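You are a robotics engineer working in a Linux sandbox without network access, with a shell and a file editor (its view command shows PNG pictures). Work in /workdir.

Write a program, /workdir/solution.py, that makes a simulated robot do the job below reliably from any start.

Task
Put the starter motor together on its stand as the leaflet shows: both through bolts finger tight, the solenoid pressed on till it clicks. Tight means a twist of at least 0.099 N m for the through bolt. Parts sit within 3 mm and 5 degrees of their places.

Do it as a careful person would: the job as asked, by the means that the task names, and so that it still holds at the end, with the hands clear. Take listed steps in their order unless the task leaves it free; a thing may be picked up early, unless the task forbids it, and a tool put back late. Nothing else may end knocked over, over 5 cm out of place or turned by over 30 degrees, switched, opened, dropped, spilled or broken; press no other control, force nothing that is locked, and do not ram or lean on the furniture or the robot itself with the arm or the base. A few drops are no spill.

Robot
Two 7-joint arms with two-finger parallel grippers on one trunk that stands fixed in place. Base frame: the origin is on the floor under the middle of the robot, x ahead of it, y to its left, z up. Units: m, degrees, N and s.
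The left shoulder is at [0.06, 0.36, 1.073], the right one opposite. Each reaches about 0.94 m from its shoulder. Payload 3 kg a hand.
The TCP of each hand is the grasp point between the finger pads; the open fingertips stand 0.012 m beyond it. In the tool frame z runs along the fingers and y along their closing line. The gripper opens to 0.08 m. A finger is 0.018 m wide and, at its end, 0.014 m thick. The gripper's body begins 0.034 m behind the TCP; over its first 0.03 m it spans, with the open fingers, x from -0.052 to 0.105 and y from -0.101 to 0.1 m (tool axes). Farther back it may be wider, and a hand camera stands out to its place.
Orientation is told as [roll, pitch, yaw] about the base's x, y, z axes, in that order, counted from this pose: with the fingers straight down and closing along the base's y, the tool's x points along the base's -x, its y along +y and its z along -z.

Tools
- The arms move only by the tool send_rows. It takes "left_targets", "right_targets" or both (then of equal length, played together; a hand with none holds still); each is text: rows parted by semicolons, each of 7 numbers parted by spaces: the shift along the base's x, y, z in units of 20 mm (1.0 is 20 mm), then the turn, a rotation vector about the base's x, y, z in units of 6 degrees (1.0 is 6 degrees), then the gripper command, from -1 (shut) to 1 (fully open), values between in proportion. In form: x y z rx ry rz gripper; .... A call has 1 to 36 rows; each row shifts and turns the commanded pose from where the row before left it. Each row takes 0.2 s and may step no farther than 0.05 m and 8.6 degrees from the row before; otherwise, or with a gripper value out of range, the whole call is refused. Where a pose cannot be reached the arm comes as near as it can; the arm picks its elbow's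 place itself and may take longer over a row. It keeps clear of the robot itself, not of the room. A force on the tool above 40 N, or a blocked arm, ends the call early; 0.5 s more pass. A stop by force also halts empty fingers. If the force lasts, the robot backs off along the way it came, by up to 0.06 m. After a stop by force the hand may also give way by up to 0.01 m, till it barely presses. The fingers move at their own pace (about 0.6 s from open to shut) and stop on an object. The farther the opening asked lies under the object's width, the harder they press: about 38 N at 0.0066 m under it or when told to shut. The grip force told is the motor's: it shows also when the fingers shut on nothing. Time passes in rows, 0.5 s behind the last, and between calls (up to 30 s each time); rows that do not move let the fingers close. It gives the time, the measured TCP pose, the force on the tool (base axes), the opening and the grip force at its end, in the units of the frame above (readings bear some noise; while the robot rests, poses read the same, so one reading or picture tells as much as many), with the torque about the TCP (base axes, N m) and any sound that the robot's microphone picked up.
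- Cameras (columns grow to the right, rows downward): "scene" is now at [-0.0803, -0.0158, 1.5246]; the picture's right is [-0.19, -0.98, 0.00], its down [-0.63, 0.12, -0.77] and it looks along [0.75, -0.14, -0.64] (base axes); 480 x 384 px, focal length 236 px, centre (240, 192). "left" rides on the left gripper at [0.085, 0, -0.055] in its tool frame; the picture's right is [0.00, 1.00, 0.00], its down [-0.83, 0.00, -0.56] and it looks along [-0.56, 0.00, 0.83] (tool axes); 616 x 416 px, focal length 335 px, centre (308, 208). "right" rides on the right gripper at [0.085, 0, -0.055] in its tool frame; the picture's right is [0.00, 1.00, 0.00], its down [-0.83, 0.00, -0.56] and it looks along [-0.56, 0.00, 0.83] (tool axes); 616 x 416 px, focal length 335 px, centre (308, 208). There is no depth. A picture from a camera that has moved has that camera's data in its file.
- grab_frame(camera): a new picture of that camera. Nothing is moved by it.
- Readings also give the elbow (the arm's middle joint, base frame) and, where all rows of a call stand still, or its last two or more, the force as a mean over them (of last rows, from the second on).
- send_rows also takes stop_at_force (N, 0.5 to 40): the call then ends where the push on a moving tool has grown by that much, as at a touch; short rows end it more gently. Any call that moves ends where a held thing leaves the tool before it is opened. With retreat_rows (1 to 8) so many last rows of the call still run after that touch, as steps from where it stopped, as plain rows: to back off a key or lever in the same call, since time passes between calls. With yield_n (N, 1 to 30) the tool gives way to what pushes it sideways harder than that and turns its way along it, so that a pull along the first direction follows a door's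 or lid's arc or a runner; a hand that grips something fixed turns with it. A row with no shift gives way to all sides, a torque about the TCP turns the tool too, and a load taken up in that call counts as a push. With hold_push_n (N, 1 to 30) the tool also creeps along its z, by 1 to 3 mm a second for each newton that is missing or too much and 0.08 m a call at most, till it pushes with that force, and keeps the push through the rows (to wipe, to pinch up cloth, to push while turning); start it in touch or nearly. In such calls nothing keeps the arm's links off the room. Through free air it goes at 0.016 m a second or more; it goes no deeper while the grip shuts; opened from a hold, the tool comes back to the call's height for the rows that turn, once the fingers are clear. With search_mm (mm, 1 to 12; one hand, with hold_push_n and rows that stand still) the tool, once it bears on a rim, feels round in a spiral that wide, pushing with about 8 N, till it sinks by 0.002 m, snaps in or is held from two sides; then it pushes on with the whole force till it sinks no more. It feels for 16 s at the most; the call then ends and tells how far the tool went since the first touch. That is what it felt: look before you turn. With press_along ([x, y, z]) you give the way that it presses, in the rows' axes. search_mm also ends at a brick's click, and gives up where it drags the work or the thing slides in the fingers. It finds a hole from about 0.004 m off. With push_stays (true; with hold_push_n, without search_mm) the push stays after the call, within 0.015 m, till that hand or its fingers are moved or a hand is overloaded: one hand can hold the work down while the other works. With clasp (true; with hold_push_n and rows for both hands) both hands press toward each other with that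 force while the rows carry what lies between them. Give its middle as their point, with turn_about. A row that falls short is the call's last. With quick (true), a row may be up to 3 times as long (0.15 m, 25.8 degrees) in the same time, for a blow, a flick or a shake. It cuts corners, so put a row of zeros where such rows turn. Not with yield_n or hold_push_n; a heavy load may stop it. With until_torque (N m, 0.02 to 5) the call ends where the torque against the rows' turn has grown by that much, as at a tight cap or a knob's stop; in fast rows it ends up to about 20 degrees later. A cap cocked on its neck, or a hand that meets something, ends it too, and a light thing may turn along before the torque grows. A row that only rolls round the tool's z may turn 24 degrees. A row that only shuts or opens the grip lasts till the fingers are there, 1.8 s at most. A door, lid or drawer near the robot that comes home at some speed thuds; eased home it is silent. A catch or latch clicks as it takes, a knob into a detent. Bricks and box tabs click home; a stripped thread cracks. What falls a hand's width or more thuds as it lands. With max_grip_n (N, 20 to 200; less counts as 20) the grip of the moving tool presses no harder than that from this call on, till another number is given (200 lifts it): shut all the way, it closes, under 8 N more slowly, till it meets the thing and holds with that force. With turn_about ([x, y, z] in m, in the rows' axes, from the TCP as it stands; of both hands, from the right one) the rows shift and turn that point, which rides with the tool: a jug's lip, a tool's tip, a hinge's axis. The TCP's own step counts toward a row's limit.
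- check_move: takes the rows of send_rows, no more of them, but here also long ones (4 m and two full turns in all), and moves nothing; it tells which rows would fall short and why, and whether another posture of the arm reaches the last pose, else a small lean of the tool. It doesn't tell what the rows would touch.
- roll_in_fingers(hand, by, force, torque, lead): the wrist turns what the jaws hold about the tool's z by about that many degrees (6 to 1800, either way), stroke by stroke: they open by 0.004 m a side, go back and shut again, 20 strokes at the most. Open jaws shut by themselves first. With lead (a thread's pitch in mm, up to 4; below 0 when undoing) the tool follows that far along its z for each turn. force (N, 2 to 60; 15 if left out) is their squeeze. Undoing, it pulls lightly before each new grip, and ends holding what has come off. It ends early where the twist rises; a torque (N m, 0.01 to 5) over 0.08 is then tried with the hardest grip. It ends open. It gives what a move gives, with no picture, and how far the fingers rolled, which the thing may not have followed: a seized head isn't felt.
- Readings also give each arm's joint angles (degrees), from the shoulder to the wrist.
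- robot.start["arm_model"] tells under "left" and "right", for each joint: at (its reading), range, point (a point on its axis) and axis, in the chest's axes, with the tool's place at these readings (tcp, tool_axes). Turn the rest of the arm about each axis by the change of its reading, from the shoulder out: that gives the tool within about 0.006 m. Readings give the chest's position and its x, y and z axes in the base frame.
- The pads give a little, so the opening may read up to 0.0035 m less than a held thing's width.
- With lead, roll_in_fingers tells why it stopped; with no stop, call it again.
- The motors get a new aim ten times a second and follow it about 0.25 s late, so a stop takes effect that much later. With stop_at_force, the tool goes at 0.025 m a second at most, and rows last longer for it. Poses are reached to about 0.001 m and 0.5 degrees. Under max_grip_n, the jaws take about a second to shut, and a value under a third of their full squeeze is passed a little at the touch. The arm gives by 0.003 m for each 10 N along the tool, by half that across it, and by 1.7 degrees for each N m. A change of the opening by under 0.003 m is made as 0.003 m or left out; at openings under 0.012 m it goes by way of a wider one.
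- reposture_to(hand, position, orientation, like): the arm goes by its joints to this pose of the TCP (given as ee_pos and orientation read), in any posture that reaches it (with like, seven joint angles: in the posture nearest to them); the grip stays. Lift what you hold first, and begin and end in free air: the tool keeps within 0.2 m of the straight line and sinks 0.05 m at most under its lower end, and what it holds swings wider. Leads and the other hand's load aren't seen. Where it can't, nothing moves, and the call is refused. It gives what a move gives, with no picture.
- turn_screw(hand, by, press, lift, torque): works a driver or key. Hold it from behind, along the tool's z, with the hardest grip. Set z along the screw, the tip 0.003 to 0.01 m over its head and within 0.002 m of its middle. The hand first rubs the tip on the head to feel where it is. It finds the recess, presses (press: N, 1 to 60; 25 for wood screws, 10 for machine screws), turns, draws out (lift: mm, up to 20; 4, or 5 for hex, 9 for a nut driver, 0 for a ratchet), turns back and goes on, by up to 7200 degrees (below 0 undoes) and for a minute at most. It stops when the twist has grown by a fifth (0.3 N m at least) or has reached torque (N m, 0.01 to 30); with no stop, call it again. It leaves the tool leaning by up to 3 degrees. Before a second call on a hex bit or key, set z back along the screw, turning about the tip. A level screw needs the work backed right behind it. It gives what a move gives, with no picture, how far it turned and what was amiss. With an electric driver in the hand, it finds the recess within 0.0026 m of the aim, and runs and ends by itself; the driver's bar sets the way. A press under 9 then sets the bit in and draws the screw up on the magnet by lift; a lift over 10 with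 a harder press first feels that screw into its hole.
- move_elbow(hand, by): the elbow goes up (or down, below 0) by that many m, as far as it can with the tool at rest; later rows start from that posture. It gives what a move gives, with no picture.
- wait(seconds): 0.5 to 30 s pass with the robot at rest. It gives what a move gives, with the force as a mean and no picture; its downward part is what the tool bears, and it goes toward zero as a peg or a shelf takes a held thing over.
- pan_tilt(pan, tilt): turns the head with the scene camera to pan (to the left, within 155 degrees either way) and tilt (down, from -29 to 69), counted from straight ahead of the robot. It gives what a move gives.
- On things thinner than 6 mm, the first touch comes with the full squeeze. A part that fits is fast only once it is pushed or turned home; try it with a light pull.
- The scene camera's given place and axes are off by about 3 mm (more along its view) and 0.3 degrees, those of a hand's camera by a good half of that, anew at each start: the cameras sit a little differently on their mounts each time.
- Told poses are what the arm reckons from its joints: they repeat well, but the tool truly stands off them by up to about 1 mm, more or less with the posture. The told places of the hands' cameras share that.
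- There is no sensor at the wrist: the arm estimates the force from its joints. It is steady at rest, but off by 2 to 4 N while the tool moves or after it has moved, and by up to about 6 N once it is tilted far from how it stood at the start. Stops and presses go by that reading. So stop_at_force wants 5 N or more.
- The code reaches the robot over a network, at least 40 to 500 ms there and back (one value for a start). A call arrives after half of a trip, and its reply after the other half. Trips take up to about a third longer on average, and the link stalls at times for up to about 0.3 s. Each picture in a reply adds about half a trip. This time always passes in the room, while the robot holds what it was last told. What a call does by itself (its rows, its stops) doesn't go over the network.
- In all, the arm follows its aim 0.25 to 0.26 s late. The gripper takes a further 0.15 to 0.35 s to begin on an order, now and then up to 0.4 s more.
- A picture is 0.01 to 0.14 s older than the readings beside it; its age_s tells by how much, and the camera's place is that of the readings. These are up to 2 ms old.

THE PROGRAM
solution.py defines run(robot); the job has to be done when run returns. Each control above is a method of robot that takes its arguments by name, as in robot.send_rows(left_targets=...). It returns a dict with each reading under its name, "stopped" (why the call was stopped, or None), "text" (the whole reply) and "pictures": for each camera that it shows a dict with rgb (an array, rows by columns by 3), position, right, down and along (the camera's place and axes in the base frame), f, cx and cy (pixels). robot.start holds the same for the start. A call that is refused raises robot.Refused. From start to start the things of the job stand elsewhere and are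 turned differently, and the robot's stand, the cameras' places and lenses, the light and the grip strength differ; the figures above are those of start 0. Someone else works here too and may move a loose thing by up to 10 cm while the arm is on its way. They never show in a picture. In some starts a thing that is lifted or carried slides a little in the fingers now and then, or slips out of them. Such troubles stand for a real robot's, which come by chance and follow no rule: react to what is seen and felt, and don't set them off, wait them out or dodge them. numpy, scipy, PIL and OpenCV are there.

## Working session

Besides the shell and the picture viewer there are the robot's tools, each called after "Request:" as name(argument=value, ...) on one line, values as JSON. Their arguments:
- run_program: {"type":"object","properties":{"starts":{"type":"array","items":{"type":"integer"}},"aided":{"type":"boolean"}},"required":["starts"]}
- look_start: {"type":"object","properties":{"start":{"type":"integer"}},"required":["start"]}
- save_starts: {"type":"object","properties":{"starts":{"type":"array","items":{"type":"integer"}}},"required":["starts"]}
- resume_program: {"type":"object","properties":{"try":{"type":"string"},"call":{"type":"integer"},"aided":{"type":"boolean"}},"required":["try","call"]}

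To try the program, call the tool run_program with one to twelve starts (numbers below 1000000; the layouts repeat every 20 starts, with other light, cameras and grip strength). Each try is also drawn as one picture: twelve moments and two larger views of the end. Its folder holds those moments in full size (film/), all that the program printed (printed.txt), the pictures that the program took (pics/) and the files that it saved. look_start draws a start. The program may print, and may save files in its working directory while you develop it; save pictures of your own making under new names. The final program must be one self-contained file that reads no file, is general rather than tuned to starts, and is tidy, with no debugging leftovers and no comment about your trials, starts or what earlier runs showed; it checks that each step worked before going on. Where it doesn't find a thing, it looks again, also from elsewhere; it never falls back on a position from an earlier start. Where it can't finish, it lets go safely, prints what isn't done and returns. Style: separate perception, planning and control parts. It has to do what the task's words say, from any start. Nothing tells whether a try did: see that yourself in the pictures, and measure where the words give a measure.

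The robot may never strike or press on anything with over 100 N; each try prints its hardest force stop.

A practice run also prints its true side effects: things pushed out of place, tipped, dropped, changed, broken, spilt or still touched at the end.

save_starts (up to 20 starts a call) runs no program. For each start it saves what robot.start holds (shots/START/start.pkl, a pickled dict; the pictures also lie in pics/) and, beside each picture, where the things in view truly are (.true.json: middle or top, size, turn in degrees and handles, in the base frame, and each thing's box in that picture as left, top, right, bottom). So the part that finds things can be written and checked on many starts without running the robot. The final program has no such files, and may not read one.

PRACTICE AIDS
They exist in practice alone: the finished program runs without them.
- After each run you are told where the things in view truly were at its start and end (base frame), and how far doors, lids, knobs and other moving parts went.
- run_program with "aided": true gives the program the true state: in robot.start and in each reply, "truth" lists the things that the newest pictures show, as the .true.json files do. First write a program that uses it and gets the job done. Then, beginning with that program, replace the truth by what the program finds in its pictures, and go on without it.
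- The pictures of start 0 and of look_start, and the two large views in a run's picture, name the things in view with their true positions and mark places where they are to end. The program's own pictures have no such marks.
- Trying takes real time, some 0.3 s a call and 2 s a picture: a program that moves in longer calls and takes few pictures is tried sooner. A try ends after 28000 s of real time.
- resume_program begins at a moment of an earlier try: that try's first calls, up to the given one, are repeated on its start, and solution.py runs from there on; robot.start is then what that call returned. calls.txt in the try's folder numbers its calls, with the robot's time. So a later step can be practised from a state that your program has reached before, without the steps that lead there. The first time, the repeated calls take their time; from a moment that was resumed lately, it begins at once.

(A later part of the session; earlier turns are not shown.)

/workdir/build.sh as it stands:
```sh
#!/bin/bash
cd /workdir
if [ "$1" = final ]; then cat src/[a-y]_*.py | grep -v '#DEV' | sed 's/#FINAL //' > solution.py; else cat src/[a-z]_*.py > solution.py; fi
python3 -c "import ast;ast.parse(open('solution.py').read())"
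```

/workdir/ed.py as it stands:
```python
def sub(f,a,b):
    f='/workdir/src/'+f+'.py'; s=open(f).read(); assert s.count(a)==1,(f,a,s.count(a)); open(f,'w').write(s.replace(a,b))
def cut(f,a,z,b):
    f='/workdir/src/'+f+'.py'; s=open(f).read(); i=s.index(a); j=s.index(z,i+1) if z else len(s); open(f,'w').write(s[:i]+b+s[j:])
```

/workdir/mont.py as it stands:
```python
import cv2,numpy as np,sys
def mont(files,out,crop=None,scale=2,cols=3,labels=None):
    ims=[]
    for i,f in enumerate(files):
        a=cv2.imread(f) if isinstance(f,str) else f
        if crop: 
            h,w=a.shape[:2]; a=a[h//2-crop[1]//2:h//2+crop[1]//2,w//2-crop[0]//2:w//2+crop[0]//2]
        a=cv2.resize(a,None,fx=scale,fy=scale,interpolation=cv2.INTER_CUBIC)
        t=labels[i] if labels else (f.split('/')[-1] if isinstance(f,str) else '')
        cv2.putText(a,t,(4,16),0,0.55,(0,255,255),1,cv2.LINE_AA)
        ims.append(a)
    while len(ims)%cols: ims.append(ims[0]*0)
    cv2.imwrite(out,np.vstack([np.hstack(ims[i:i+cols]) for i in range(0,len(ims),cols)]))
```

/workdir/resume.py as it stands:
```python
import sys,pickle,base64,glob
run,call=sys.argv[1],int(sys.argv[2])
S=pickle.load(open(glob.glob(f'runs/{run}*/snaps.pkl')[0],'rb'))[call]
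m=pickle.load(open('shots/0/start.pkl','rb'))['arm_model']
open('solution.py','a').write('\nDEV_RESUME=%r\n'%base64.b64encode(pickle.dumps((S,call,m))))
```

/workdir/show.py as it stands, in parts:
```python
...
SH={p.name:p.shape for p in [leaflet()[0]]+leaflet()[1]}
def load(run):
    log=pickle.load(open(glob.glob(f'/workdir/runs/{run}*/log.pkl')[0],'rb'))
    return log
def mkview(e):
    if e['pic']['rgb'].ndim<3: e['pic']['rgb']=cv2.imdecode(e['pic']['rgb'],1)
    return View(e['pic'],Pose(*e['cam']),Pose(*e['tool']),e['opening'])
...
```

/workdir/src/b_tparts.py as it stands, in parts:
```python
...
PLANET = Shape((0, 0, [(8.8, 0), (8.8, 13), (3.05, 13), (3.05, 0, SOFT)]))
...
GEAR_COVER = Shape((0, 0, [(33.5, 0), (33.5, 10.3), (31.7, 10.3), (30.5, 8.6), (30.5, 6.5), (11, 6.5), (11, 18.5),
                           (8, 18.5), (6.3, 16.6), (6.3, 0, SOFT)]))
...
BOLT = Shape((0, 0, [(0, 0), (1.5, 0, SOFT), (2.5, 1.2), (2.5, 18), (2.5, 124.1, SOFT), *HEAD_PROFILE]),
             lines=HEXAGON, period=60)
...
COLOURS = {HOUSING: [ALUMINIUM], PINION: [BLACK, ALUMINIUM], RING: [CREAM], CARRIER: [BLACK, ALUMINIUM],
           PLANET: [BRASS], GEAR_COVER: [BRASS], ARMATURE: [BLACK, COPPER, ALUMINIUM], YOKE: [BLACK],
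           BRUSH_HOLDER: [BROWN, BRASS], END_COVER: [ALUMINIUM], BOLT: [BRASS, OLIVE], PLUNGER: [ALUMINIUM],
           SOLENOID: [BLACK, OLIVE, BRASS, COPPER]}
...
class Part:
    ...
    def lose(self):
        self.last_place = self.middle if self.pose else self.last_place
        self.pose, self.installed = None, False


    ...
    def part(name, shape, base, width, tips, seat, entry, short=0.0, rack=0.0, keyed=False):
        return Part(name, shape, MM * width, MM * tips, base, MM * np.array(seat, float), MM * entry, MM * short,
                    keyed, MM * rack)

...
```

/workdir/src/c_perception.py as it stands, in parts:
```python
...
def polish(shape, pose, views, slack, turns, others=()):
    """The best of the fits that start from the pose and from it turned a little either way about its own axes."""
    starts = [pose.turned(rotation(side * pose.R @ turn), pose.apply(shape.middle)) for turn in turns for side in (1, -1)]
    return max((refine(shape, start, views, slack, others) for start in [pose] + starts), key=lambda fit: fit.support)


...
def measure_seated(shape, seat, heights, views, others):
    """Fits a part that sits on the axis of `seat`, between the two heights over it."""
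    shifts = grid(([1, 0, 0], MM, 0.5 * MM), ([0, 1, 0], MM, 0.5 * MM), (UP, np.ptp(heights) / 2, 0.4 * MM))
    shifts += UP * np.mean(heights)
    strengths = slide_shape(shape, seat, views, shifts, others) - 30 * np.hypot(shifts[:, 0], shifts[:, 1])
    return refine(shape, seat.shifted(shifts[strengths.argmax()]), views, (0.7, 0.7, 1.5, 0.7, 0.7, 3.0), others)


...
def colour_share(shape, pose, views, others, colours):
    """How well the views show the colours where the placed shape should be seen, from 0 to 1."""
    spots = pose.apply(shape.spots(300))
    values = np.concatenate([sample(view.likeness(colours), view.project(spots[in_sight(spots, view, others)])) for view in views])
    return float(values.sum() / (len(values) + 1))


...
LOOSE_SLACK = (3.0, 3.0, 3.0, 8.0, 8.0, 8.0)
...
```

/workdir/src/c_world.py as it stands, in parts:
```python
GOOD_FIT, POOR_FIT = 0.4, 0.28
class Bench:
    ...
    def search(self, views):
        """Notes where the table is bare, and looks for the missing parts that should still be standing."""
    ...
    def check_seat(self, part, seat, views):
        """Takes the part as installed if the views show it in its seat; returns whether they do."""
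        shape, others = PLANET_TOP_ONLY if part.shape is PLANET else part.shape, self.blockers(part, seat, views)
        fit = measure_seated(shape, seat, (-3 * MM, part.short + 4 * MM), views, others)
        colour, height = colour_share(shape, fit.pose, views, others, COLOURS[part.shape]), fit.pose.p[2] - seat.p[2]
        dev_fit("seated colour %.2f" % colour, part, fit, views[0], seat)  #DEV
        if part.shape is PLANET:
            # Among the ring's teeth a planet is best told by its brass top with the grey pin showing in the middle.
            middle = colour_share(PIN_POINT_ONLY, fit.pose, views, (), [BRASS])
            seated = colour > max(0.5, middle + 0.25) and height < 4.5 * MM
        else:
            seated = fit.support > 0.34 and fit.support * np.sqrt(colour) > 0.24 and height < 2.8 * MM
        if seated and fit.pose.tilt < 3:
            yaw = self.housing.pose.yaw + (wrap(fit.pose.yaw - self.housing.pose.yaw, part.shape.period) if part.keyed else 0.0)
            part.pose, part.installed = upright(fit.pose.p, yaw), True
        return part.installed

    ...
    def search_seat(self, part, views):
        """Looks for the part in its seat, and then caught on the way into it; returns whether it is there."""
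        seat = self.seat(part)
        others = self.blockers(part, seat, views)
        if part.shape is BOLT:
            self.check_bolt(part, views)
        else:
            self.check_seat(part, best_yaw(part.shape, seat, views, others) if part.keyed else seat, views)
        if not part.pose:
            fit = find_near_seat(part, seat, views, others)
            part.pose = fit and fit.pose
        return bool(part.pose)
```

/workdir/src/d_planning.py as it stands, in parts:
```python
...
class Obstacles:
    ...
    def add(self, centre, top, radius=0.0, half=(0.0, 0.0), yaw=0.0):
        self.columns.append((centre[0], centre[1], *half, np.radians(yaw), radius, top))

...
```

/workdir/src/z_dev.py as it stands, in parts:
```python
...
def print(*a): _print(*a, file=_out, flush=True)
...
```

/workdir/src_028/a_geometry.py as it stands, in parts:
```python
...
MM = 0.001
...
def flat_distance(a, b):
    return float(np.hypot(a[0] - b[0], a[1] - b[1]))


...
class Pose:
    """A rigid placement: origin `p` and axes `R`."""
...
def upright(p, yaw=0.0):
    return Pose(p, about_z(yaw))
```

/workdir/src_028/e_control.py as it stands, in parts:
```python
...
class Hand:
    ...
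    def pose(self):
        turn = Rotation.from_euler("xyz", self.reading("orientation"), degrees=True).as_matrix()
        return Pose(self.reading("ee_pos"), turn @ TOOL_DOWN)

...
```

View /workdir/v/a.png

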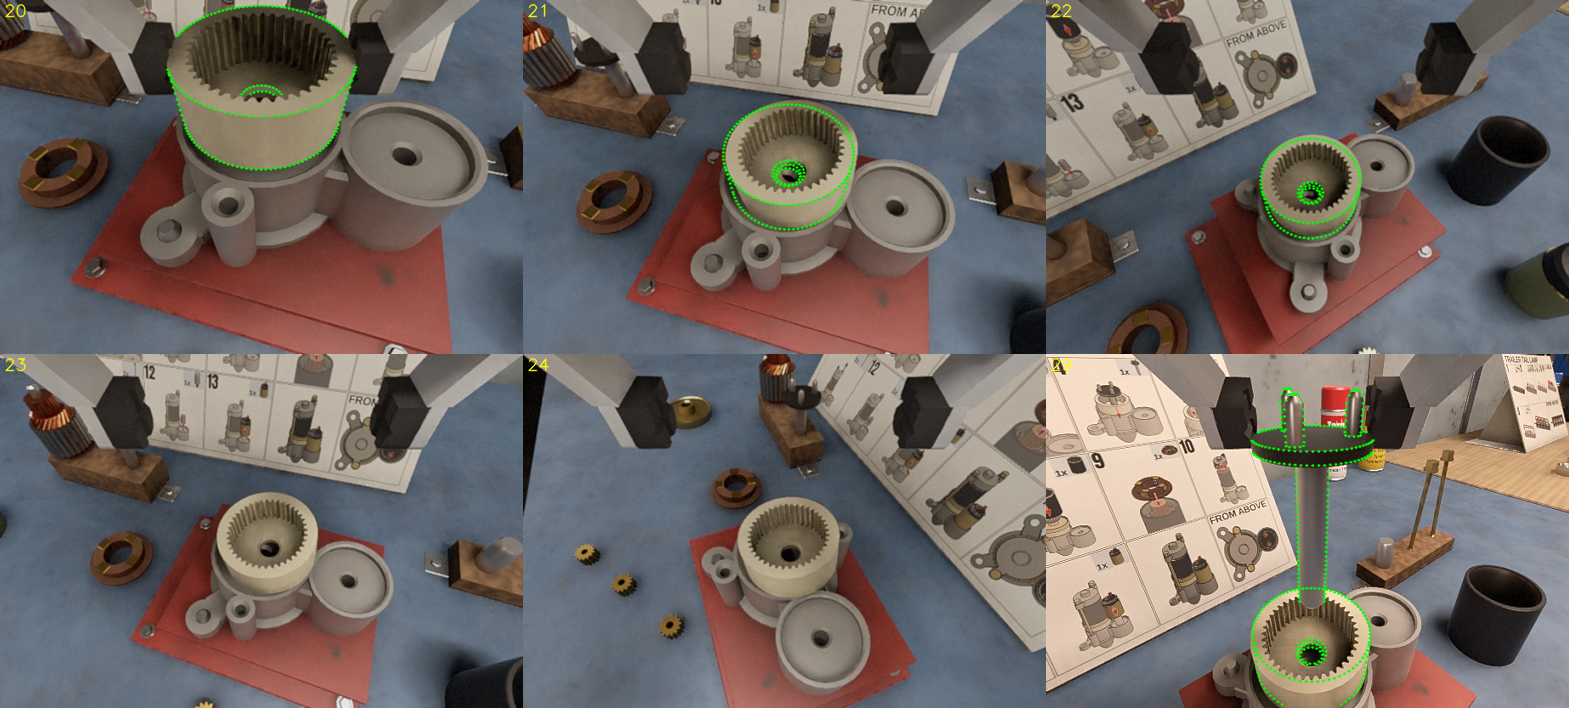

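```bash
cd /workdir && cat > t25.py <<'E'
import glob,re,collections,numpy as np
S=collections.defaultdict(list); D=collections.defaultdict(list)
for f in sorted(glob.glob('runs/02[3469]_*/out.txt')+glob.glob('runs/03*/out.txt')):
    L=open(f).read().split('\n')
    for i,l in enumerate(L):
        m=re.match(r'\s*fit (\d+) seated colour ([\d.]+) (.*?) moved \[(.*?)\] \[(.*?)\] sup ([\d.]+)/(\d+)',l)
        if not m: continue
        name=m[3]
        after=next((x for x in L[i+1:i+14] if 'TRUTH '+name in x),None)
        before=next((x for x in L[max(i-6,0):i][::-1] if 'TRUTH '+name in x),None)
        g=lambda x: re.search(r'\[(.*?)\] \[(.*?)\] yaw (\S+) tilt (\S+)',x)
        if after:
            a=g(after); S[name].append((float(m[6]),float(m[2]),int(a[4]),eval(a[2])[0],f.split('/')[1],int(m[1])))
            if before and name not in('planet gear',):
                b=g(before); D[name].append((round(float(a[3])-float(b[3])),int(a[4]),f.split('/')[1]))
for n,v in S.items():
    v.sort(); print(n,len(v),'median',np.median([x[0] for x in v])); 
    for x in v[:7]: print('    ',x)
for n,v in D.items(): print(n,len(v),[x for x in v if abs(x[0])>2 or x[1]>1])
E
python3 t25.py
```

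```text
pinion drive 42 median 0.66
     (0.55, 0.71, 0, 0.778, '029_start80', 25)
     (0.55, 0.76, 0, 0.778, '032_start80', 34)
     (0.56, 0.68, 0, 0.778, '029_start70', 16)
     (0.56, 0.68, 0, 0.778, '032_start70', 26)
     (0.57, 0.72, 0, 0.778, '032_start12', 15)
     (0.58, 0.71, 0, 0.778, '032_start6', 15)
     (0.59, 0.71, 0, 0.778, '029_start6', 15)
ring gear 42 median 0.82
     (0.28, 0.6, 6, 0.825, '032_start75', 21)
     (0.36, 0.6, 6, 0.825, '032_start75', 22)
     (0.75, 0.62, 0, 0.826, '032_start80', 41)
     (0.75, 0.66, 0, 0.826, '032_start41', 22)
     (0.76, 0.69, 0, 0.826, '024_start9', 29)
     (0.77, 0.6, 0, 0.826, '029_start70', 21)
     (0.77, 0.64, 0, 0.826, '032_start12', 21)
planet carrier 42 median 0.645
     (0.28, 0.76, 0, 0.759, '032_start75', 37)
     (0.28, 0.78, 0, 0.759, '032_start75', 57)
     (0.4, 0.73, 0, 0.759, '032_start75', 36)
     (0.44, 0.68, 0, 0.759, '032_start70', 39)
     (0.47, 0.67, 0, 0.759, '029_start70', 30)
     (0.49, 0.74, 0, 0.759, '029_start14', 28)
     (0.51, 0.75, 0, 0.759, '026_start117', 31)
planet gear 138 median 0.53
     (0.27, 0.21, 0, 0.836, '024_start15', 127)
     (0.28, 0.26, 0, 0.836, '024_start15', 87)
     (0.28, 0.27, 0, 0.836, '024_start15', 122)
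     (0.28, 0.28, 0, 0.836, '024_start15', 77)
     (0.31, 0.26, 0, 0.836, '024_start15', 117)
     (0.31, 0.27, 0, 0.836, '024_start15', 137)
     (0.32, 0.26, 0, 0.836, '024_start15', 72)
gear cover 39 median 0.74
     (0.6, 0.78, 0, 0.847, '032_start70', 75)
     (0.62, 0.78, 0, 0.847, '029_start70', 61)
     (0.66, 0.77, 0, 0.847, '029_start14', 62)
     (0.67, 0.77, 0, 0.846, '026_start117', 54)
     (0.67, 0.77, 0, 0.847, '026_start110', 57)
     (0.7, 0.76, 0, 0.847, '024_start2', 162)
     (0.7, 0.88, 0, 0.847, '032_start12', 53)
armature 31 median 0.64
     (0.52, 0.77, 0, 0.836, '029_start70', 68)
     (0.52, 0.79, 0, 0.836, '026_start112', 79)
     (0.54, 0.75, 0, 0.836, '029_start14', 67)
     (0.58, 0.78, 0, 0.836, '023_start12', 74)
     (0.58, 0.78, 0, 0.836, '026_start110', 62)
     (0.58, 0.78, 0, 0.836, '026_start117', 59)
     (0.6, 0.76, 0, 0.836, '024_start2', 169)
field yoke 23 median 0.82
     (0.68, 0.82, 0, 0.853, '023_start12', 80)
     (0.71, 0.82, 0, 0.853, '024_start16', 110)
     (0.74, 0.78, 0, 0.853, '024_start6', 105)
     (0.75, 0.8, 0, 0.853, '026_start115', 78)
     (0.76, 0.78, 0, 0.853, '026_start118', 69)
     (0.76, 0.8, 0, 0.853, '026_start114', 60)
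     (0.77, 0.76, 0, 0.853, '026_start116', 66)
brush holder 24 median 0.67
     (0.58, 0.72, 0, 0.917, '023_start13', 85)
     (0.62, 0.76, 0, 0.917, '026_start110', 74)
     (0.63, 0.69, 0, 0.917, '026_start115', 85)
     (0.63, 0.7, 0, 0.917, '026_start113', 82)
     (0.63, 0.76, 0, 0.917, '023_start8', 104)
     (0.64, 0.72, 0, 0.917, '023_start1', 105)
     (0.64, 0.85, 0, 0.917, '024_start16', 117)
end cover 23 median 0.78
     (0.62, 0.84, 0, 0.924, '023_start12', 96)
     (0.72, 0.82, 0, 0.924, '023_start5', 92)
     (0.74, 0.83, 0, 0.924, '026_start65', 80)
     (0.74, 0.86, 0, 0.924, '026_start112', 105)
     (0.74, 0.95, 0, 0.924, '026_start114', 78)
     (0.75, 0.88, 0, 0.924, '024_start6', 122)
     (0.75, 0.92, 0, 0.924, '026_start119', 81)
solenoid plunger 20 median 0.685
     (0.59, 0.56, 0, 0.81, '023_start12', 129)
     (0.59, 0.77, 0, 0.81, '024_start16', 146)
     (0.62, 0.43, 0, 0.81, '026_start118', 118)
     (0.62, 0.63, 0, 0.81, '026_start114', 99)
     (0.64, 0.69, 0, 0.81, '023_start5', 123)
     (0.65, 0.81, 0, 0.81, '023_start8', 162)
     (0.66, 0.73, 0, 0.81, '026_start116', 113)
solenoid 20 median 0.58
     (0.49, 0.72, 0, 0.827, '023_start12', 138)
     (0.5, 0.67, 0, 0.827, '026_start118', 126)
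     (0.5, 0.74, 0, 0.827, '024_start16', 174)
     (0.51, 0.75, 0, 0.827, '026_start114', 106)
     (0.53, 0.71, 0, 0.827, '023_start5', 130)
     (0.54, 0.8, 0, 0.827, '023_start8', 171)
     (0.55, 0.78, 0, 0.827, '026_start119', 110)
pinion drive 42 [(3, 0, '032_start6')]
ring gear 41 [(-3, 0, '029_start66'), (-14, 6, '032_start75')]
planet carrier 40 [(5, 0, '026_start118'), (5, 0, '026_start66'), (-3, 0, '032_start70')]
gear cover 39 []
armature 31 []
field yoke 23 []
brush holder 24 []
end cover 23 []
solenoid plunger 20 []
solenoid 20 []
```

```bash
cd /workdir && cat > solution.py <<'E'
import numpy as np
def show(tag, r):
    print(tag, r['time_s'], r['right_ee_pos'], r['right_grip_width'], r['right_gripper_force'], r['right_wrist_force'], r.get('stopped'),
          [(t['centre'], t['yaw'], t['tilt']) for t in r.get('truth', []) if t['name'] == 'ring gear'], [l for l in r['text'].split('\n') if 'heard' in l])
def run(robot):
    show('start', robot.start)
    g = 2 * (0.0587 + 0.01) / 0.08 - 1
    for i in range(2):
        show('still', robot.send_rows(right_targets=f'0 0 0 0 0 0 {g:.4f}'))
    for i in range(4):
        show('up', robot.send_rows(right_targets=f'0 0 0.3 0 0 0 {g:.4f}'))
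E
for s in 80 6 12 16 70 40 41; do grep -m1 -n "SNAP at call .* real" -A0 <(sed -n '/===== ring gear/,$p' runs/032_start$s/out.txt); done
```

```text
31:SNAP at call 117 real 276
29:SNAP at call 74 real 210
27:SNAP at call 67 real 223
23:SNAP at call 67 real 204
23:SNAP at call 92 real 270
29:SNAP at call 102 real 288
31:SNAP at call 69 real 208
```

Request:
resume_program(try="032_start75", call=65, aided=true)

```text
start 75: the program ran to its end; ended at 159 s after 6 calls; force stops 0; side effects: none; picture: runs/033_start75/film.png
truly, at the start (base frame, m): pinion drive middle [0.674, 0.026, 0.763], turned -104.0 degrees; ring gear middle [0.589, 0.136, 0.752], turned -79.0 degrees; planet carrier middle [0.86, 0.06, 0.79], turned -90.0 degrees; planet gear middle [0.603, -0.008, 0.746], turned -74.0 degrees; planet gear middle [0.635, -0.055, 0.746], turned -67.0 degrees; planet gear middle [0.671, -0.11, 0.746], turned -117.0 degrees; gear cover middle [0.741, 0.199, 0.749], turned -78.0 degrees; armature middle [0.86, 0.14, 0.798], turned -90.0 degrees; field yoke middle [0.739, -0.308, 0.774], turned -115.0 degrees; brush holder middle [0.766, 0.026, 0.748], turned -101.0 degrees; end cover middle [0.615, -0.385, 0.755], turned -59.0 degrees; solenoid plunger middle [0.86, -0.305, 0.77], turned -90.0 degrees; through bolt middle [0.857, -0.36, 0.812], turned -90.0 degrees; through bolt middle [0.863, -0.415, 0.812], turned -90.0 degrees; solenoid middle [0.638, -0.26, 0.777], turned -107.0 degrees; starter nose housing middle [0.77, -0.142, 0.79], turned -90.0 degrees
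truly, at the end (base frame, m): pinion drive middle [0.771, -0.12, 0.801], turned -89.0 degrees; ring gear middle [0.772, -0.123, 0.841], turned -123.0 degrees; planet carrier middle [0.86, 0.06, 0.79], turned -90.0 degrees; planet gear middle [0.603, -0.008, 0.746], turned -74.0 degrees; planet gear middle [0.635, -0.055, 0.746], turned -67.0 degrees; planet gear middle [0.671, -0.11, 0.746], turned -117.0 degrees; gear cover middle [0.741, 0.199, 0.749], turned -78.0 degrees; armature middle [0.86, 0.14, 0.798], turned -90.0 degrees; field yoke middle [0.739, -0.308, 0.774], turned -115.0 degrees; brush holder middle [0.766, 0.026, 0.748], turned -101.0 degrees; end cover middle [0.615, -0.385, 0.755], turned -59.0 degrees; solenoid middle [0.638, -0.26, 0.777], turned -107.0 degrees; starter nose housing middle [0.77, -0.142, 0.79], turned -90.0 degrees; leaflet middle [1.027, -0.021, 0.873], turned -87.0 degrees
start 152.3 [0.7709, -0.121, 0.8501] 0.0686 0.1 [-0.7, -0.5, 0.1] None [([0.772, -0.123, 0.841], -123.0, 6)] []
still 153.4 [0.7709, -0.121, 0.8502] 0.0686 0.0 [-0.7, -0.5, 0.1] None [([0.772, -0.123, 0.841], -123.0, 6)] []
still 154.5 [0.7709, -0.121, 0.8501] 0.0686 0.1 [-0.7, -0.6, 0.1] None [([0.772, -0.123, 0.841], -123.0, 6)] []
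up 155.6 [0.7707, -0.1211, 0.8555] 0.0686 0.1 [-1.1, -0.7, -1.0] None [([0.772, -0.123, 0.841], -123.0, 6)] []
up 156.6 [0.771, -0.1208, 0.8624] 0.0686 0.0 [-0.9, -0.9, -1.2] None [([0.772, -0.123, 0.841], -123.0, 6)] []
up 157.6 [0.7704, -0.1207, 0.8679] 0.0686 0.1 [-1.2, 0.6, -0.4] None [([0.772, -0.123, 0.841], -123.0, 6)] []
up 158.6 [0.7707, -0.121, 0.8738] 0.0686 0.1 [-1.4, -0.2, -0.5] None [([0.772, -0.123, 0.841], -123.0, 6)] []
```

```bash
cd /workdir; ./build.sh; cat dev.py | head -30; cat both.sh; nproc; cat > t26.py <<'E'
import sys
exec(open('/workdir/show.py').read().split("if __name__")[0])
import re,time
runs=sorted(r.split('/')[-2] for r in glob.glob('/workdir/runs/02[69]_*/log.pkl')+glob.glob('/workdir/runs/032_*/log.pkl'))
k=int(sys.argv[1]); n=int(sys.argv[2])
for run in runs[k::n]:
    log=pickle.load(open(f'/workdir/runs/{run}/log.pkl','rb'))
    done={}
    for i,e in enumerate(log):
        for f in e['fits']:
            if f['name']=='nose housing' or f['tag']=='base': done[f['name']]=Pose(*f['pose'])
            if not f['tag'].startswith('seated') or f['name']=='planet gear': continue
            three = i+2<len(log) and not log[i+1]['fits'] and not log[i+2]['fits'] and np.linalg.norm(log[i+2]['tool'][0]-e['tool'][0])<.03
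            views=[mkview(x) for x in log[i:i+(3 if three else 1)]]
            others=[(SH[a],p) for a,p in done.items() if a!=f['name']]
            shape,seat=SH[f['name']],Pose(*f['before'])
            t=time.time()
            fit=measure_seated(shape,seat,(-3*MM,(4+{'pinion drive':14,'planet carrier':22.5}.get(f['name'],0))*MM),views,others)
            free=polish(shape,fit.pose,views,LOOSE_SLACK,6*np.eye(3)[:2],others)
            print(run,i,len(views),f['name'],'| logged %.2f seated %.2f free %.2f gain %.2f tilt %.1f'%(f['support'],fit.support,free.support,free.support-fit.support,free.pose.tilt),((free.pose.p-seat.p)*1e3).round(1),'%.1fs'%(time.time()-t),flush=True)
            done[f['name']]=Pose(*f['pose'])
E
N=$(nproc); for k in $(seq 0 $((N-1))); do OMP_NUM_THREADS=1 timeout 550 python3 t26.py $k $N > v/t26_$k.txt 2>&1 & done; wait; cat v/t26_*.txt | wc -l; cat v/t26_*.txt | awk '{for(i=1;i<=NF;i++) if($i=="gain") print $(i+1), $0}' | sort -rn | head -25
```

```text
import glob,pickle,sys
for f in sorted(glob.glob('/workdir/src/[a-e]_*.py')): exec(compile(open(f).read(),f,'exec'))
from mont import mont
def dev_note(*a): print(*a)
def loadlog(f):
    log,T=pickle.load(open(f,'rb')); M={}
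    for side in('left','right'):
        r=[calibrate_mount(e['pic'],e['opening']) for e in log if e['side']==side]
        a=np.array([[*x[0]*1e3,x[1],x[2]] for x in r]); g=a[:,4]<0.3
        M[side]=(np.median(a[g,:3],0)*MM,np.median(a[g,3])); 
        if '-v' in sys.argv: print(side,g.sum(),len(g),np.median(a[g],0).round(2),a[g].std(0).round(2))
    for e in log:
        tool=Pose(*e['tool']); e['view']=View(e['pic'],tool@mounted_camera(*M[e['side']]),tool,e['opening'])
    return log,T
def overlay(view,items,size=200,scale=3,centre=None,others=()):
    c=view.project(items[0][1].apply(items[0][0].middle)) if centre is None else centre
    M=np.array([[scale,0,-(c[0]-size/2)*scale],[0,scale,-(c[1]-size/2)*scale]])
    im=cv2.warpAffine((255*(view.rgb/255)**0.7).astype('u1')[...,::-1].copy(),M,(int(size*scale),)*2,flags=cv2.INTER_CUBIC)
    for sh,po in items:
        P,_=visible_edges(sh,po,view,others,spacing=4)
        for u in view.project(P)@M[:,:2].T+M[:,2]: cv2.circle(im,tuple((u*16).astype(int).tolist()),14,(0,255,0),-1,cv2.LINE_AA,4)
    return im[::-1,::-1].copy()

def dev_mm(v): return (np.asarray(v) * 1e3).round(1)
#!/bin/bash
export OMP_NUM_THREADS=1 OPENBLAS_NUM_THREADS=1; cd /workdir
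python3 $1 $2 even > v/e.txt 2>&1 & python3 $1 $2 odd > v/o.txt 2>&1; wait; cat v/e.txt v/o.txt | sort -k2,3
2
194
0.42 032_start75 22 3 ring gear | logged 0.36 seated 0.36 free 0.79 gain 0.42 tilt 6.5 [ 2.6 -4.2  3.8] 0.2s
0.15 026_start66 39 1 planet carrier | logged 0.55 seated 0.55 free 0.70 gain 0.15 tilt 0.7 [-0.2  0.2  1.1] 0.1s
0.10 032_start80 61 1 planet carrier | logged 0.61 seated 0.61 free 0.71 gain 0.10 tilt 0.9 [-0.4 -1.5  0.7] 0.1s
0.09 032_start75 21 1 ring gear | logged 0.28 seated 0.28 free 0.37 gain 0.09 tilt 3.4 [ 2.6 -2.4  0.7] 0.1s
0.06 032_start70 39 1 planet carrier | logged 0.44 seated 0.44 free 0.51 gain 0.06 tilt 0.6 [-1.3  0.7  0.8] 0.1s
0.05 032_start16 28 1 planet carrier | logged 0.67 seated 0.67 free 0.71 gain 0.05 tilt 0.4 [ 0.6 -0.6  1. ] 0.1s
0.05 029_start80 53 1 planet carrier | logged 0.70 seated 0.70 free 0.75 gain 0.05 tilt 0.8 [ 0.9 -1.7  0.6] 0.1s
0.05 026_start116 66 1 field yoke | logged 0.77 seated 0.77 free 0.82 gain 0.05 tilt 0.6 [-0.3 -0.3  0.5] 0.1s
0.04 026_start116 33 1 planet carrier | logged 0.63 seated 0.63 free 0.67 gain 0.04 tilt 0.4 [0.7 0.4 1. ] 0.1s
0.03 032_start75 36 1 planet carrier | logged 0.40 seated 0.40 free 0.44 gain 0.03 tilt 0.7 [1.8 0.7 2.5] 0.1s
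0.03 032_start12 28 1 planet carrier | logged 0.56 seated 0.56 free 0.59 gain 0.03 tilt 0.5 [-0.3  0.2  1.1] 0.1s
0.03 029_start70 16 1 pinion drive | logged 0.56 seated 0.56 free 0.59 gain 0.03 tilt 0.4 [-0.3 -0.2  0.5] 0.1s
0.03 029_start41 27 1 planet carrier | logged 0.70 seated 0.70 free 0.74 gain 0.03 tilt 0.9 [1.1 0.1 1.1] 0.1s
0.03 026_start115 31 1 planet carrier | logged 0.71 seated 0.71 free 0.74 gain 0.03 tilt 0.6 [ 0.6 -0.1  1.3] 0.1s
0.03 026_start114 60 1 field yoke | logged 0.76 seated 0.76 free 0.79 gain 0.03 tilt 0.5 [-0.1 -0.3  0.6] 0.1s
0.03 026_start112 96 1 brush holder | logged 0.74 seated 0.74 free 0.77 gain 0.03 tilt 0.2 [-0.7  0.5  0.3] 0.2s
0.02 032_start75 57 3 planet carrier | logged 0.28 seated 0.28 free 0.30 gain 0.02 tilt 0.4 [ 0.6 -0.4 -0.7] 0.2s
0.02 032_start41 15 1 pinion drive | logged 0.60 seated 0.60 free 0.62 gain 0.02 tilt 0.3 [-0.6  0.1  0.4] 0.1s
0.02 032_start40 26 1 pinion drive | logged 0.59 seated 0.59 free 0.61 gain 0.02 tilt 0.8 [ 0.6 -0.1 -0.1] 0.1s
0.02 029_start75 29 1 planet carrier | logged 0.64 seated 0.64 free 0.66 gain 0.02 tilt 0.5 [ 0.9 -0.2  1. ] 0.1s
0.02 029_start6 31 1 planet carrier | logged 0.69 seated 0.69 free 0.71 gain 0.02 tilt 0.4 [ 0.3 -0.5  1.4] 0.1s
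0.02 029_start14 28 1 planet carrier | logged 0.49 seated 0.49 free 0.51 gain 0.02 tilt 0.8 [ 0.  -0.8  0.7] 0.1s
0.02 026_start66 194 1 solenoid | logged 0.62 seated 0.62 free 0.64 gain 0.02 tilt 0.2 [-0.2 -1.3  0.8] 0.2s
0.02 026_start119 110 1 solenoid | logged 0.55 seated 0.55 free 0.57 gain 0.02 tilt 0.1 [ 0.3 -0.5  0.8] 0.2s
0.02 026_start119 103 1 solenoid plunger | logged 0.67 seated 0.67 free 0.68 gain 0.02 tilt 0.7 [-0.6 -0.9  0.4] 0.1s
```

```bash
cd /workdir && python3 - <<'E'
from ed import *
sub('c_world','''        colour, height = colour_share(shape, fit.pose, views, others, COLOURS[part.shape]), fit.pose.p[2] - seat.p[2]
''','''        if part.shape is not PLANET:
            tipped = polish(shape, fit.pose, views, LOOSE_SLACK, 6 * np.eye(3)[:2], others)
            fit = tipped if tipped.support > fit.support + 0.05 else fit
        colour, height = colour_share(shape, fit.pose, views, others, COLOURS[part.shape]), fit.pose.p[2] - seat.p[2]
''')
sub('c_world','''fit.support > 0.34 and fit.support * np.sqrt(colour) > 0.24 and height < 2.8 * MM''','''fit.support > GOOD_FIT and fit.support * np.sqrt(colour) > 0.27 and height < 2.8 * MM''')
sub('c_world','''            part.pose = fit and fit.pose
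        return bool(part.pose)''','''            part.pose = fit and fit.pose
            if fit and part.shape is not BOLT and flat_distance(fit.pose.p, seat.p) < 7 * MM:
                self.check_seat(part, upright([*fit.pose.p[:2], seat.p[2]], fit.pose.yaw), views)
        return bool(part.pose)''')
E
./build.sh && python3 resume.py 032_start75 74 && cat >> solution.py <<'E'
DEV_SKIP = True
DEV_UNTIL = GEAR_COVER
_res0 = _resumed
def _resumed(job, robot):
    _res0(job, robot)
    p = job.bench.parts[1]
    print('hook', p.name, p.pose.p)
    p.lose()
E
grep -n "check_seat" src/*.py
```

```text
src/c_world.py:134:    def check_seat(self, part, seat, views):
src/c_world.py:182:            self.check_seat(part, best_yaw(part.shape, seat, views, others) if part.keyed else seat, views)
src/c_world.py:187:                self.check_seat(part, upright([*fit.pose.p[:2], seat.p[2]], fit.pose.yaw), views)
src/f_job.py:402:        if part.shape is BOLT or not self.bench.check_seat(part, seat, [hand.look()]):
```

Request:
resume_program(try="032_start75", call=74, aided=true)

```text
start 75: the program ran to its end; ended at 402 s after 119 calls; force stops 0; side effects: none; picture: runs/034_start75/film.png
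truly, at the start (base frame, m): pinion drive middle [0.674, 0.026, 0.763], turned -104.0 degrees; ring gear middle [0.589, 0.136, 0.752], turned -79.0 degrees; planet carrier middle [0.86, 0.06, 0.79], turned -90.0 degrees; planet gear middle [0.603, -0.008, 0.746], turned -74.0 degrees; planet gear middle [0.635, -0.055, 0.746], turned -67.0 degrees; planet gear middle [0.671, -0.11, 0.746], turned -117.0 degrees; gear cover middle [0.741, 0.199, 0.749], turned -78.0 degrees; armature middle [0.86, 0.14, 0.798], turned -90.0 degrees; field yoke middle [0.739, -0.308, 0.774], turned -115.0 degrees; brush holder middle [0.766, 0.026, 0.748], turned -101.0 degrees; end cover middle [0.615, -0.385, 0.755], turned -59.0 degrees; solenoid plunger middle [0.86, -0.305, 0.77], turned -90.0 degrees; through bolt middle [0.857, -0.36, 0.812], turned -90.0 degrees; through bolt middle [0.863, -0.415, 0.812], turned -90.0 degrees; solenoid middle [0.638, -0.26, 0.777], turned -107.0 degrees; starter nose housing middle [0.77, -0.142, 0.79], turned -90.0 degrees
truly, at the end (base frame, m): ring gear middle [0.771, -0.12, 0.838], turned -115.0 degrees; planet carrier middle [0.771, -0.12, 0.804], turned -90.0 degrees; planet gear middle [0.764, -0.131, 0.842], turned -36.0 degrees; planet gear middle [0.764, -0.107, 0.842], turned -82.0 degrees; planet gear middle [0.785, -0.12, 0.842], turned -117.0 degrees; gear cover middle [0.741, 0.199, 0.749], turned -78.0 degrees; armature middle [0.86, 0.14, 0.798], turned -90.0 degrees; field yoke middle [0.739, -0.308, 0.774], turned -115.0 degrees; brush holder middle [0.766, 0.026, 0.748], turned -101.0 degrees; end cover middle [0.615, -0.385, 0.755], turned -59.0 degrees; solenoid plunger middle [0.86, -0.305, 0.77], turned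 -90.0 degrees; through bolt middle [0.857, -0.36, 0.812], turned -90.0 degrees; through bolt middle [0.863, -0.415, 0.812], turned -90.0 degrees; solenoid middle [0.638, -0.26, 0.777], turned -107.0 degrees
```

```bash
cd /workdir && grep -v -E "^glide|slid\?|  px " runs/034_start75/out.txt | cut -c1-200 | head -60
```

```text
hook ring gear [ 0.77245616 -0.12294218  0.82797862]
SNAP at call 74 real 0
===== ring gear 167.2
  fit 0 seated colour 0.61 ring gear moved [ 1.6 -3.1  3.7] [-5.3 -3.8 -0. ] sup 0.79/881 at [ 773.  -125.   830.1] yaw -0.2
   near seat [(array([ 2.4, -4.2,  3.8]), 7, 0.79, np.float64(0.62)), (array([ 2.4, -4.2,  3.8]), 7, 0.8, np.float64(0.62)), (array([ 2.4, -4.2,  3.8]), 7, 0.79, np.float64(0.62)), (array([ 2.4, -4.2,
  fit 0 seated colour 0.61 ring gear moved [-0.8  1.1  3.7] [-5.3 -3.8  0.1] sup 0.80/880 at [ 773.  -125.   830.1] yaw 0.2
   check right every row is in reach
plan ring gear tilt 7 right pick [ 771.5 -122.9  853. ] [ 0.07 -0.09 -0.99] swing -11 w 60.0 place [ 770.6 -120.8  849.3] [ 0.  0. -1.] swing -4 cost 47   real 15
  fit 4 hover ring gear moved [0.1 0.3 0.1] [-0.  0. -0.] sup 0.77/373 at [ 773.1 -124.7  830.2] yaw 0.1
grip [-0.4  0.   0.2] 60.0 0.0592 37.3 [-1.8  0.2  0.9]
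  fit 5 held ring gear moved [-0.   0.  -0.3] [-0.1  0.5 -0. ] sup 0.78/370 at [ 770.3 -120.3  871.1] yaw 7.9
  fit 5 base nose housing moved [0.1 0.  0. ] [-0. -0.  0.] sup 0.77/1120 at [ 770.7 -120.8  827.4] yaw -0.2
  fit 6 held ring gear moved [-0.  0.  0.] [ 0.  0. -0.] sup 0.76/370 at [ 770.7 -121.   835.7] yaw 7.9
down True [0.2 0.3 0.2] [-0.7 -0.7  0.5] 0.0592
  TRUTH ring gear [0.771, -0.12, 0.838] [0.826, 0.851] yaw -115.0 tilt 0
  fit 7 seated colour 0.65 ring gear moved [0.1 0.3 0.6] [ 0.  -0.1 -0. ] sup 0.80/343 at [ 770.8 -120.5  827. ] yaw 7.9
  TRUTH ring gear [0.771, -0.12, 0.838] [0.826, 0.851] yaw -115.0 tilt 0
SNAP at call 99 real 50
===== planet carrier 211.3
   check left every row is in reach
plan planet carrier tilt 0 left pick [861.   59.6 831.5] [ 0.35 -0.27 -0.9 ] swing -17 w 41.5 place [ 770.8 -120.5  867.6] [ 0.35 -0.27 -0.9 ] swing -4 cost 77   real 55
  fit 10 yaw planet carrier moved [-0.3  0.5 -0.1] [-0.  -0.  -0.3] sup 0.85/489 at [860.7  60.1 745.1] yaw -0.1
  fit 11 hover planet carrier moved [0.2 0.1 0.2] [-0.2 -0.1 -0. ] sup 0.85/295 at [861.   60.1 745.3] yaw -0.1
grip [-0.   0.6 -0.8] 41.5 0.0407 36.5 [-0.3 -1.9  0.2]
  fit 12 held planet carrier moved [ 0.3  0.5 -0.2] [-0.2  0.3  0. ] sup 0.78/410 at [ 770.7 -120.5  871.6] yaw -0.1
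  fit 12 base ring gear moved [ 0.6  1.1 -0.3] [-0.1 -0.1  0. ] sup 0.85/266 at [ 771.4 -119.4  826.8] yaw -0.2
  fit 13 held planet carrier moved [-0. -0.  0.] [-0.  0.  0.] sup 0.79/410 at [ 771.5 -118.7  855.7] yaw -0.1
down False [ 0.1  0.3 -0.2] [0.  0.7 0.3] 0.0407
  TRUTH planet carrier [0.771, -0.119, 0.826] [0.78, 0.871] yaw -90.0 tilt 0
  fit 14 seated colour 0.65 planet carrier moved [0.  0.3 1.1] [-0.3 -0.3  0. ] sup 0.73/106 at [ 771.8 -119.4  759.6] yaw -0.2
  TRUTH planet carrier [0.771, -0.12, 0.804] [0.759, 0.85] yaw -90.0 tilt 0
  fit 16 yaw planet carrier moved [-0.1  0.2 -0.3] [ 0.  -0.  -0.4] sup 0.60/166 at [ 771.7 -119.2  759.3] yaw -0.6
SNAP at call 127 real 106
===== planet gear 272.0
   check right every row is in reach
plan planet gear tilt 0 right pick [604.2  -7.5 760.3] [ 0.  0. -1.] swing -18 w 17.0 place [ 764.7 -130.9  865.3] [ 0.  0. -1.] swing 34 cost 66   real 114
  fit 18 hover planet gear moved [ 0.1 -0.4 -0. ] [ 0. -0.  0.] sup 0.59/104 at [604.3  -8.  740.3] yaw 0.0
grip [ 0.1 -0.3 -0.4] 17.0 0.0152 36.8 [-1.7 -0.6  1.8]
  fit 19 held planet gear moved [ 0.1 -0.3 -0.2] [-0. -0. -0.] sup 0.44/92 at [ 764.3 -130.9  890.1] yaw 37.0
  fit 19 base planet carrier moved [ 0.  -0.6  0. ] [-0.  -0.   0.2] sup 0.70/100 at [ 771.7 -119.8  759.4] yaw -0.4
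  fit 20 held planet gear moved [ 0.  -0.2  0.1] [ 0.2 -0.2 -0. ] sup 0.51/93 at [ 764.5 -131.5  856.8] yaw 37.0
down False [-0.3  0.  -0.1] [-0.6 -0.6  1. ] 0.0152
  TRUTH planet gear [0.764, -0.131, 0.851] [0.845, 0.858] yaw -37.0 tilt 1
  fit 21 seated colour 0.76 planet gear moved [-0.2  0.9 -1.6] [ 0.  0. -0.] sup 0.39/47 at [ 764.6 -130.6  834.7] yaw 37.0
  TRUTH planet carrier [0.771, -0.12, 0.804] [0.759, 0.85] yaw -90.0 tilt 0
  TRUTH planet gear [0.764, -0.131, 0.842] [0.836, 0.849] yaw -37.0 tilt 0
===== planet gear 312.3
   check left every row is in reach
plan planet gear tilt 0 left pick [635.9 -54.8 762.8] [ 0.32 -0.19 -0.93] swing 6 w 17.0 place [ 765.  -107.9  867.9] [ 0.26 -0.26 -0.93] swing -11 cost 80   real 146
  fit 23 hover planet gear moved [-0.   0.7  0.1] [-0. -0.  0.] sup 0.69/120 at [635.9 -54.1 740.4] yaw -0.0
grip [-1.2 -0.4 -0.4] 17.0 0.0154 36.8 [-1.5  0.1 -0.6]
  fit 24 held planet gear moved [-0.7 -0.3 -0. ] [ 0.1  0.2 -0. ] sup 0.67/113 at [ 764.7 -108.   890.2] yaw -15.3
  fit 24 base planet carrier moved [ 0.1  0.2 -0. ] [-0. -0.  0.] sup 0.67/68 at [ 771.9 -119.6  759.4] yaw -0.3
  fit 25 held planet gear moved [-0.1 -0.2 -0. ] [-0.2 -0.  -0. ] sup 0.71/111 at [ 764.3 -108.1  855.9] yaw -15.3
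  fit 26 held planet gear moved [ 0.1 -0.1 -0. ] [-0.1 -0.   0. ] sup 0.71/111 at [ 764.4 -108.3  855.9] yaw -15.3
  fit 27 held planet gear moved [ 0. -0. -0.] [-0.1 -0.  -0. ] sup 0.68/111 at [ 764.4 -108.3  855.9] yaw -15.3
down False [-0.5 -0.1  0.4] [ 0.1 -0.5 -0.3] 0.0154
  TRUTH planet gear [0.764, -0.132, 0.842] [0.836, 0.849] yaw -37.0 tilt 0
  TRUTH planet gear [0.764, -0.108, 0.852] [0.845, 0.858] yaw -82.0 tilt 1
  fit 28 seated colour 0.78 planet gear moved [-0.   1.2  0.7] [ 0.  -0.1 -0. ] sup 0.61/59 at [ 765.1 -106.5  837.1] yaw -15.3
```

```bash
cd /workdir && ./build.sh final && grep -n -i -E "dev_|DEV|truth|pickle|open\(|start [0-9]|run [0-9]" solution.py; python3 - <<'E'
import ast,re,collections
src=open('/workdir/solution.py').read(); t=ast.parse(src)
names=set()
for n in ast.walk(t):
    if isinstance(n,(ast.FunctionDef,ast.ClassDef)): names.add(n.name)
for n in t.body:
    if isinstance(n,ast.Assign):
        for x in n.targets:
            for y in ast.walk(x):
                if isinstance(y,ast.Name): names.add(y.id)
    if isinstance(n,(ast.Import,ast.ImportFrom)):
        for a in n.names: names.add(a.asname or a.name)
print('unused:',[n for n in names if len(re.findall(r'\b'+n+r'\b',src))<2 and not n.startswith('__')])
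import builtins
defined=set(dir(builtins))|names|{n.id for n in ast.walk(t) if isinstance(n,ast.Name) and isinstance(n.ctx,ast.Store)}|{a.arg for a in ast.walk(t) if isinstance(a,ast.arg)}|{h.name for h in ast.walk(t) if isinstance(h,ast.ExceptHandler)}
print('undefined:',{n.id for n in ast.walk(t) if isinstance(n,ast.Name)}-defined)
print(len(src.split('\n')),'lines; longest',max(map(len,src.split('\n'))))
exec(compile(src,'s','exec'),{'__name__':'__main__'})
E
head -30 solution.py; grep -n "^ *#" solution.py | grep -v "====\|----"; cp solution.py solution_035.py; rm -rf src_035; cp -r src src_035
```

```text
unused: ['run']
undefined: set()
2344 lines; longest 137
"""Assembles the starter motor on its stand, in the order of the leaflet.

The file has five parts: geometry, part models, perception, planning and
control, followed by the job that ties them together. Lengths are in metres
and angles in degrees, except that the part drawings are in millimetres.
"""
from contextlib import contextmanager, suppress
from dataclasses import dataclass, replace
from functools import cached_property
from itertools import groupby, product

import cv2
import numpy as np
from scipy.spatial.transform import Rotation

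# =============================================================================
# Geometry
# =============================================================================

MM = 0.001
UP = np.array([0.0, 0.0, 1.0])
TOOL_DOWN = np.diag([-1.0, 1.0, -1.0])


def rotation(vector):
    """Rotation matrix of a rotation vector given in degrees."""
    return Rotation.from_rotvec(np.asarray(vector, float), degrees=True).as_matrix()


def rotation_vector(matrix):
17:# Geometry
115:# Part models
313:# Colours as (warmth, hue, brightness) against the table's blue, with their tolerances.
330:# The stand's two plates and the housing's lugs in the housing's frame: middle, half sizes and top.
391:    # A planet is aimed a little inside its pin: the pin's point guides it, whereas the ring's rim would stop it.
406:# Perception
412:# Straight edges of one finger pad in the tool frame (y counted from the jaw's
413:# face), each with the sign of the brightness step across it.
420:# Boxes (low and high corner) that cover one finger, in the same frame.
1109:            # Among the ring's teeth a planet is best told by its brass top with the grey pin showing in the middle.
1156:# Planning
1172:# Palm, camera, its bracket and wrist as boxes in the tool frame.
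1654:# Control
1819:# The job
2046:            # A bolt in its seat that withstands a pull has taken its thread.
```

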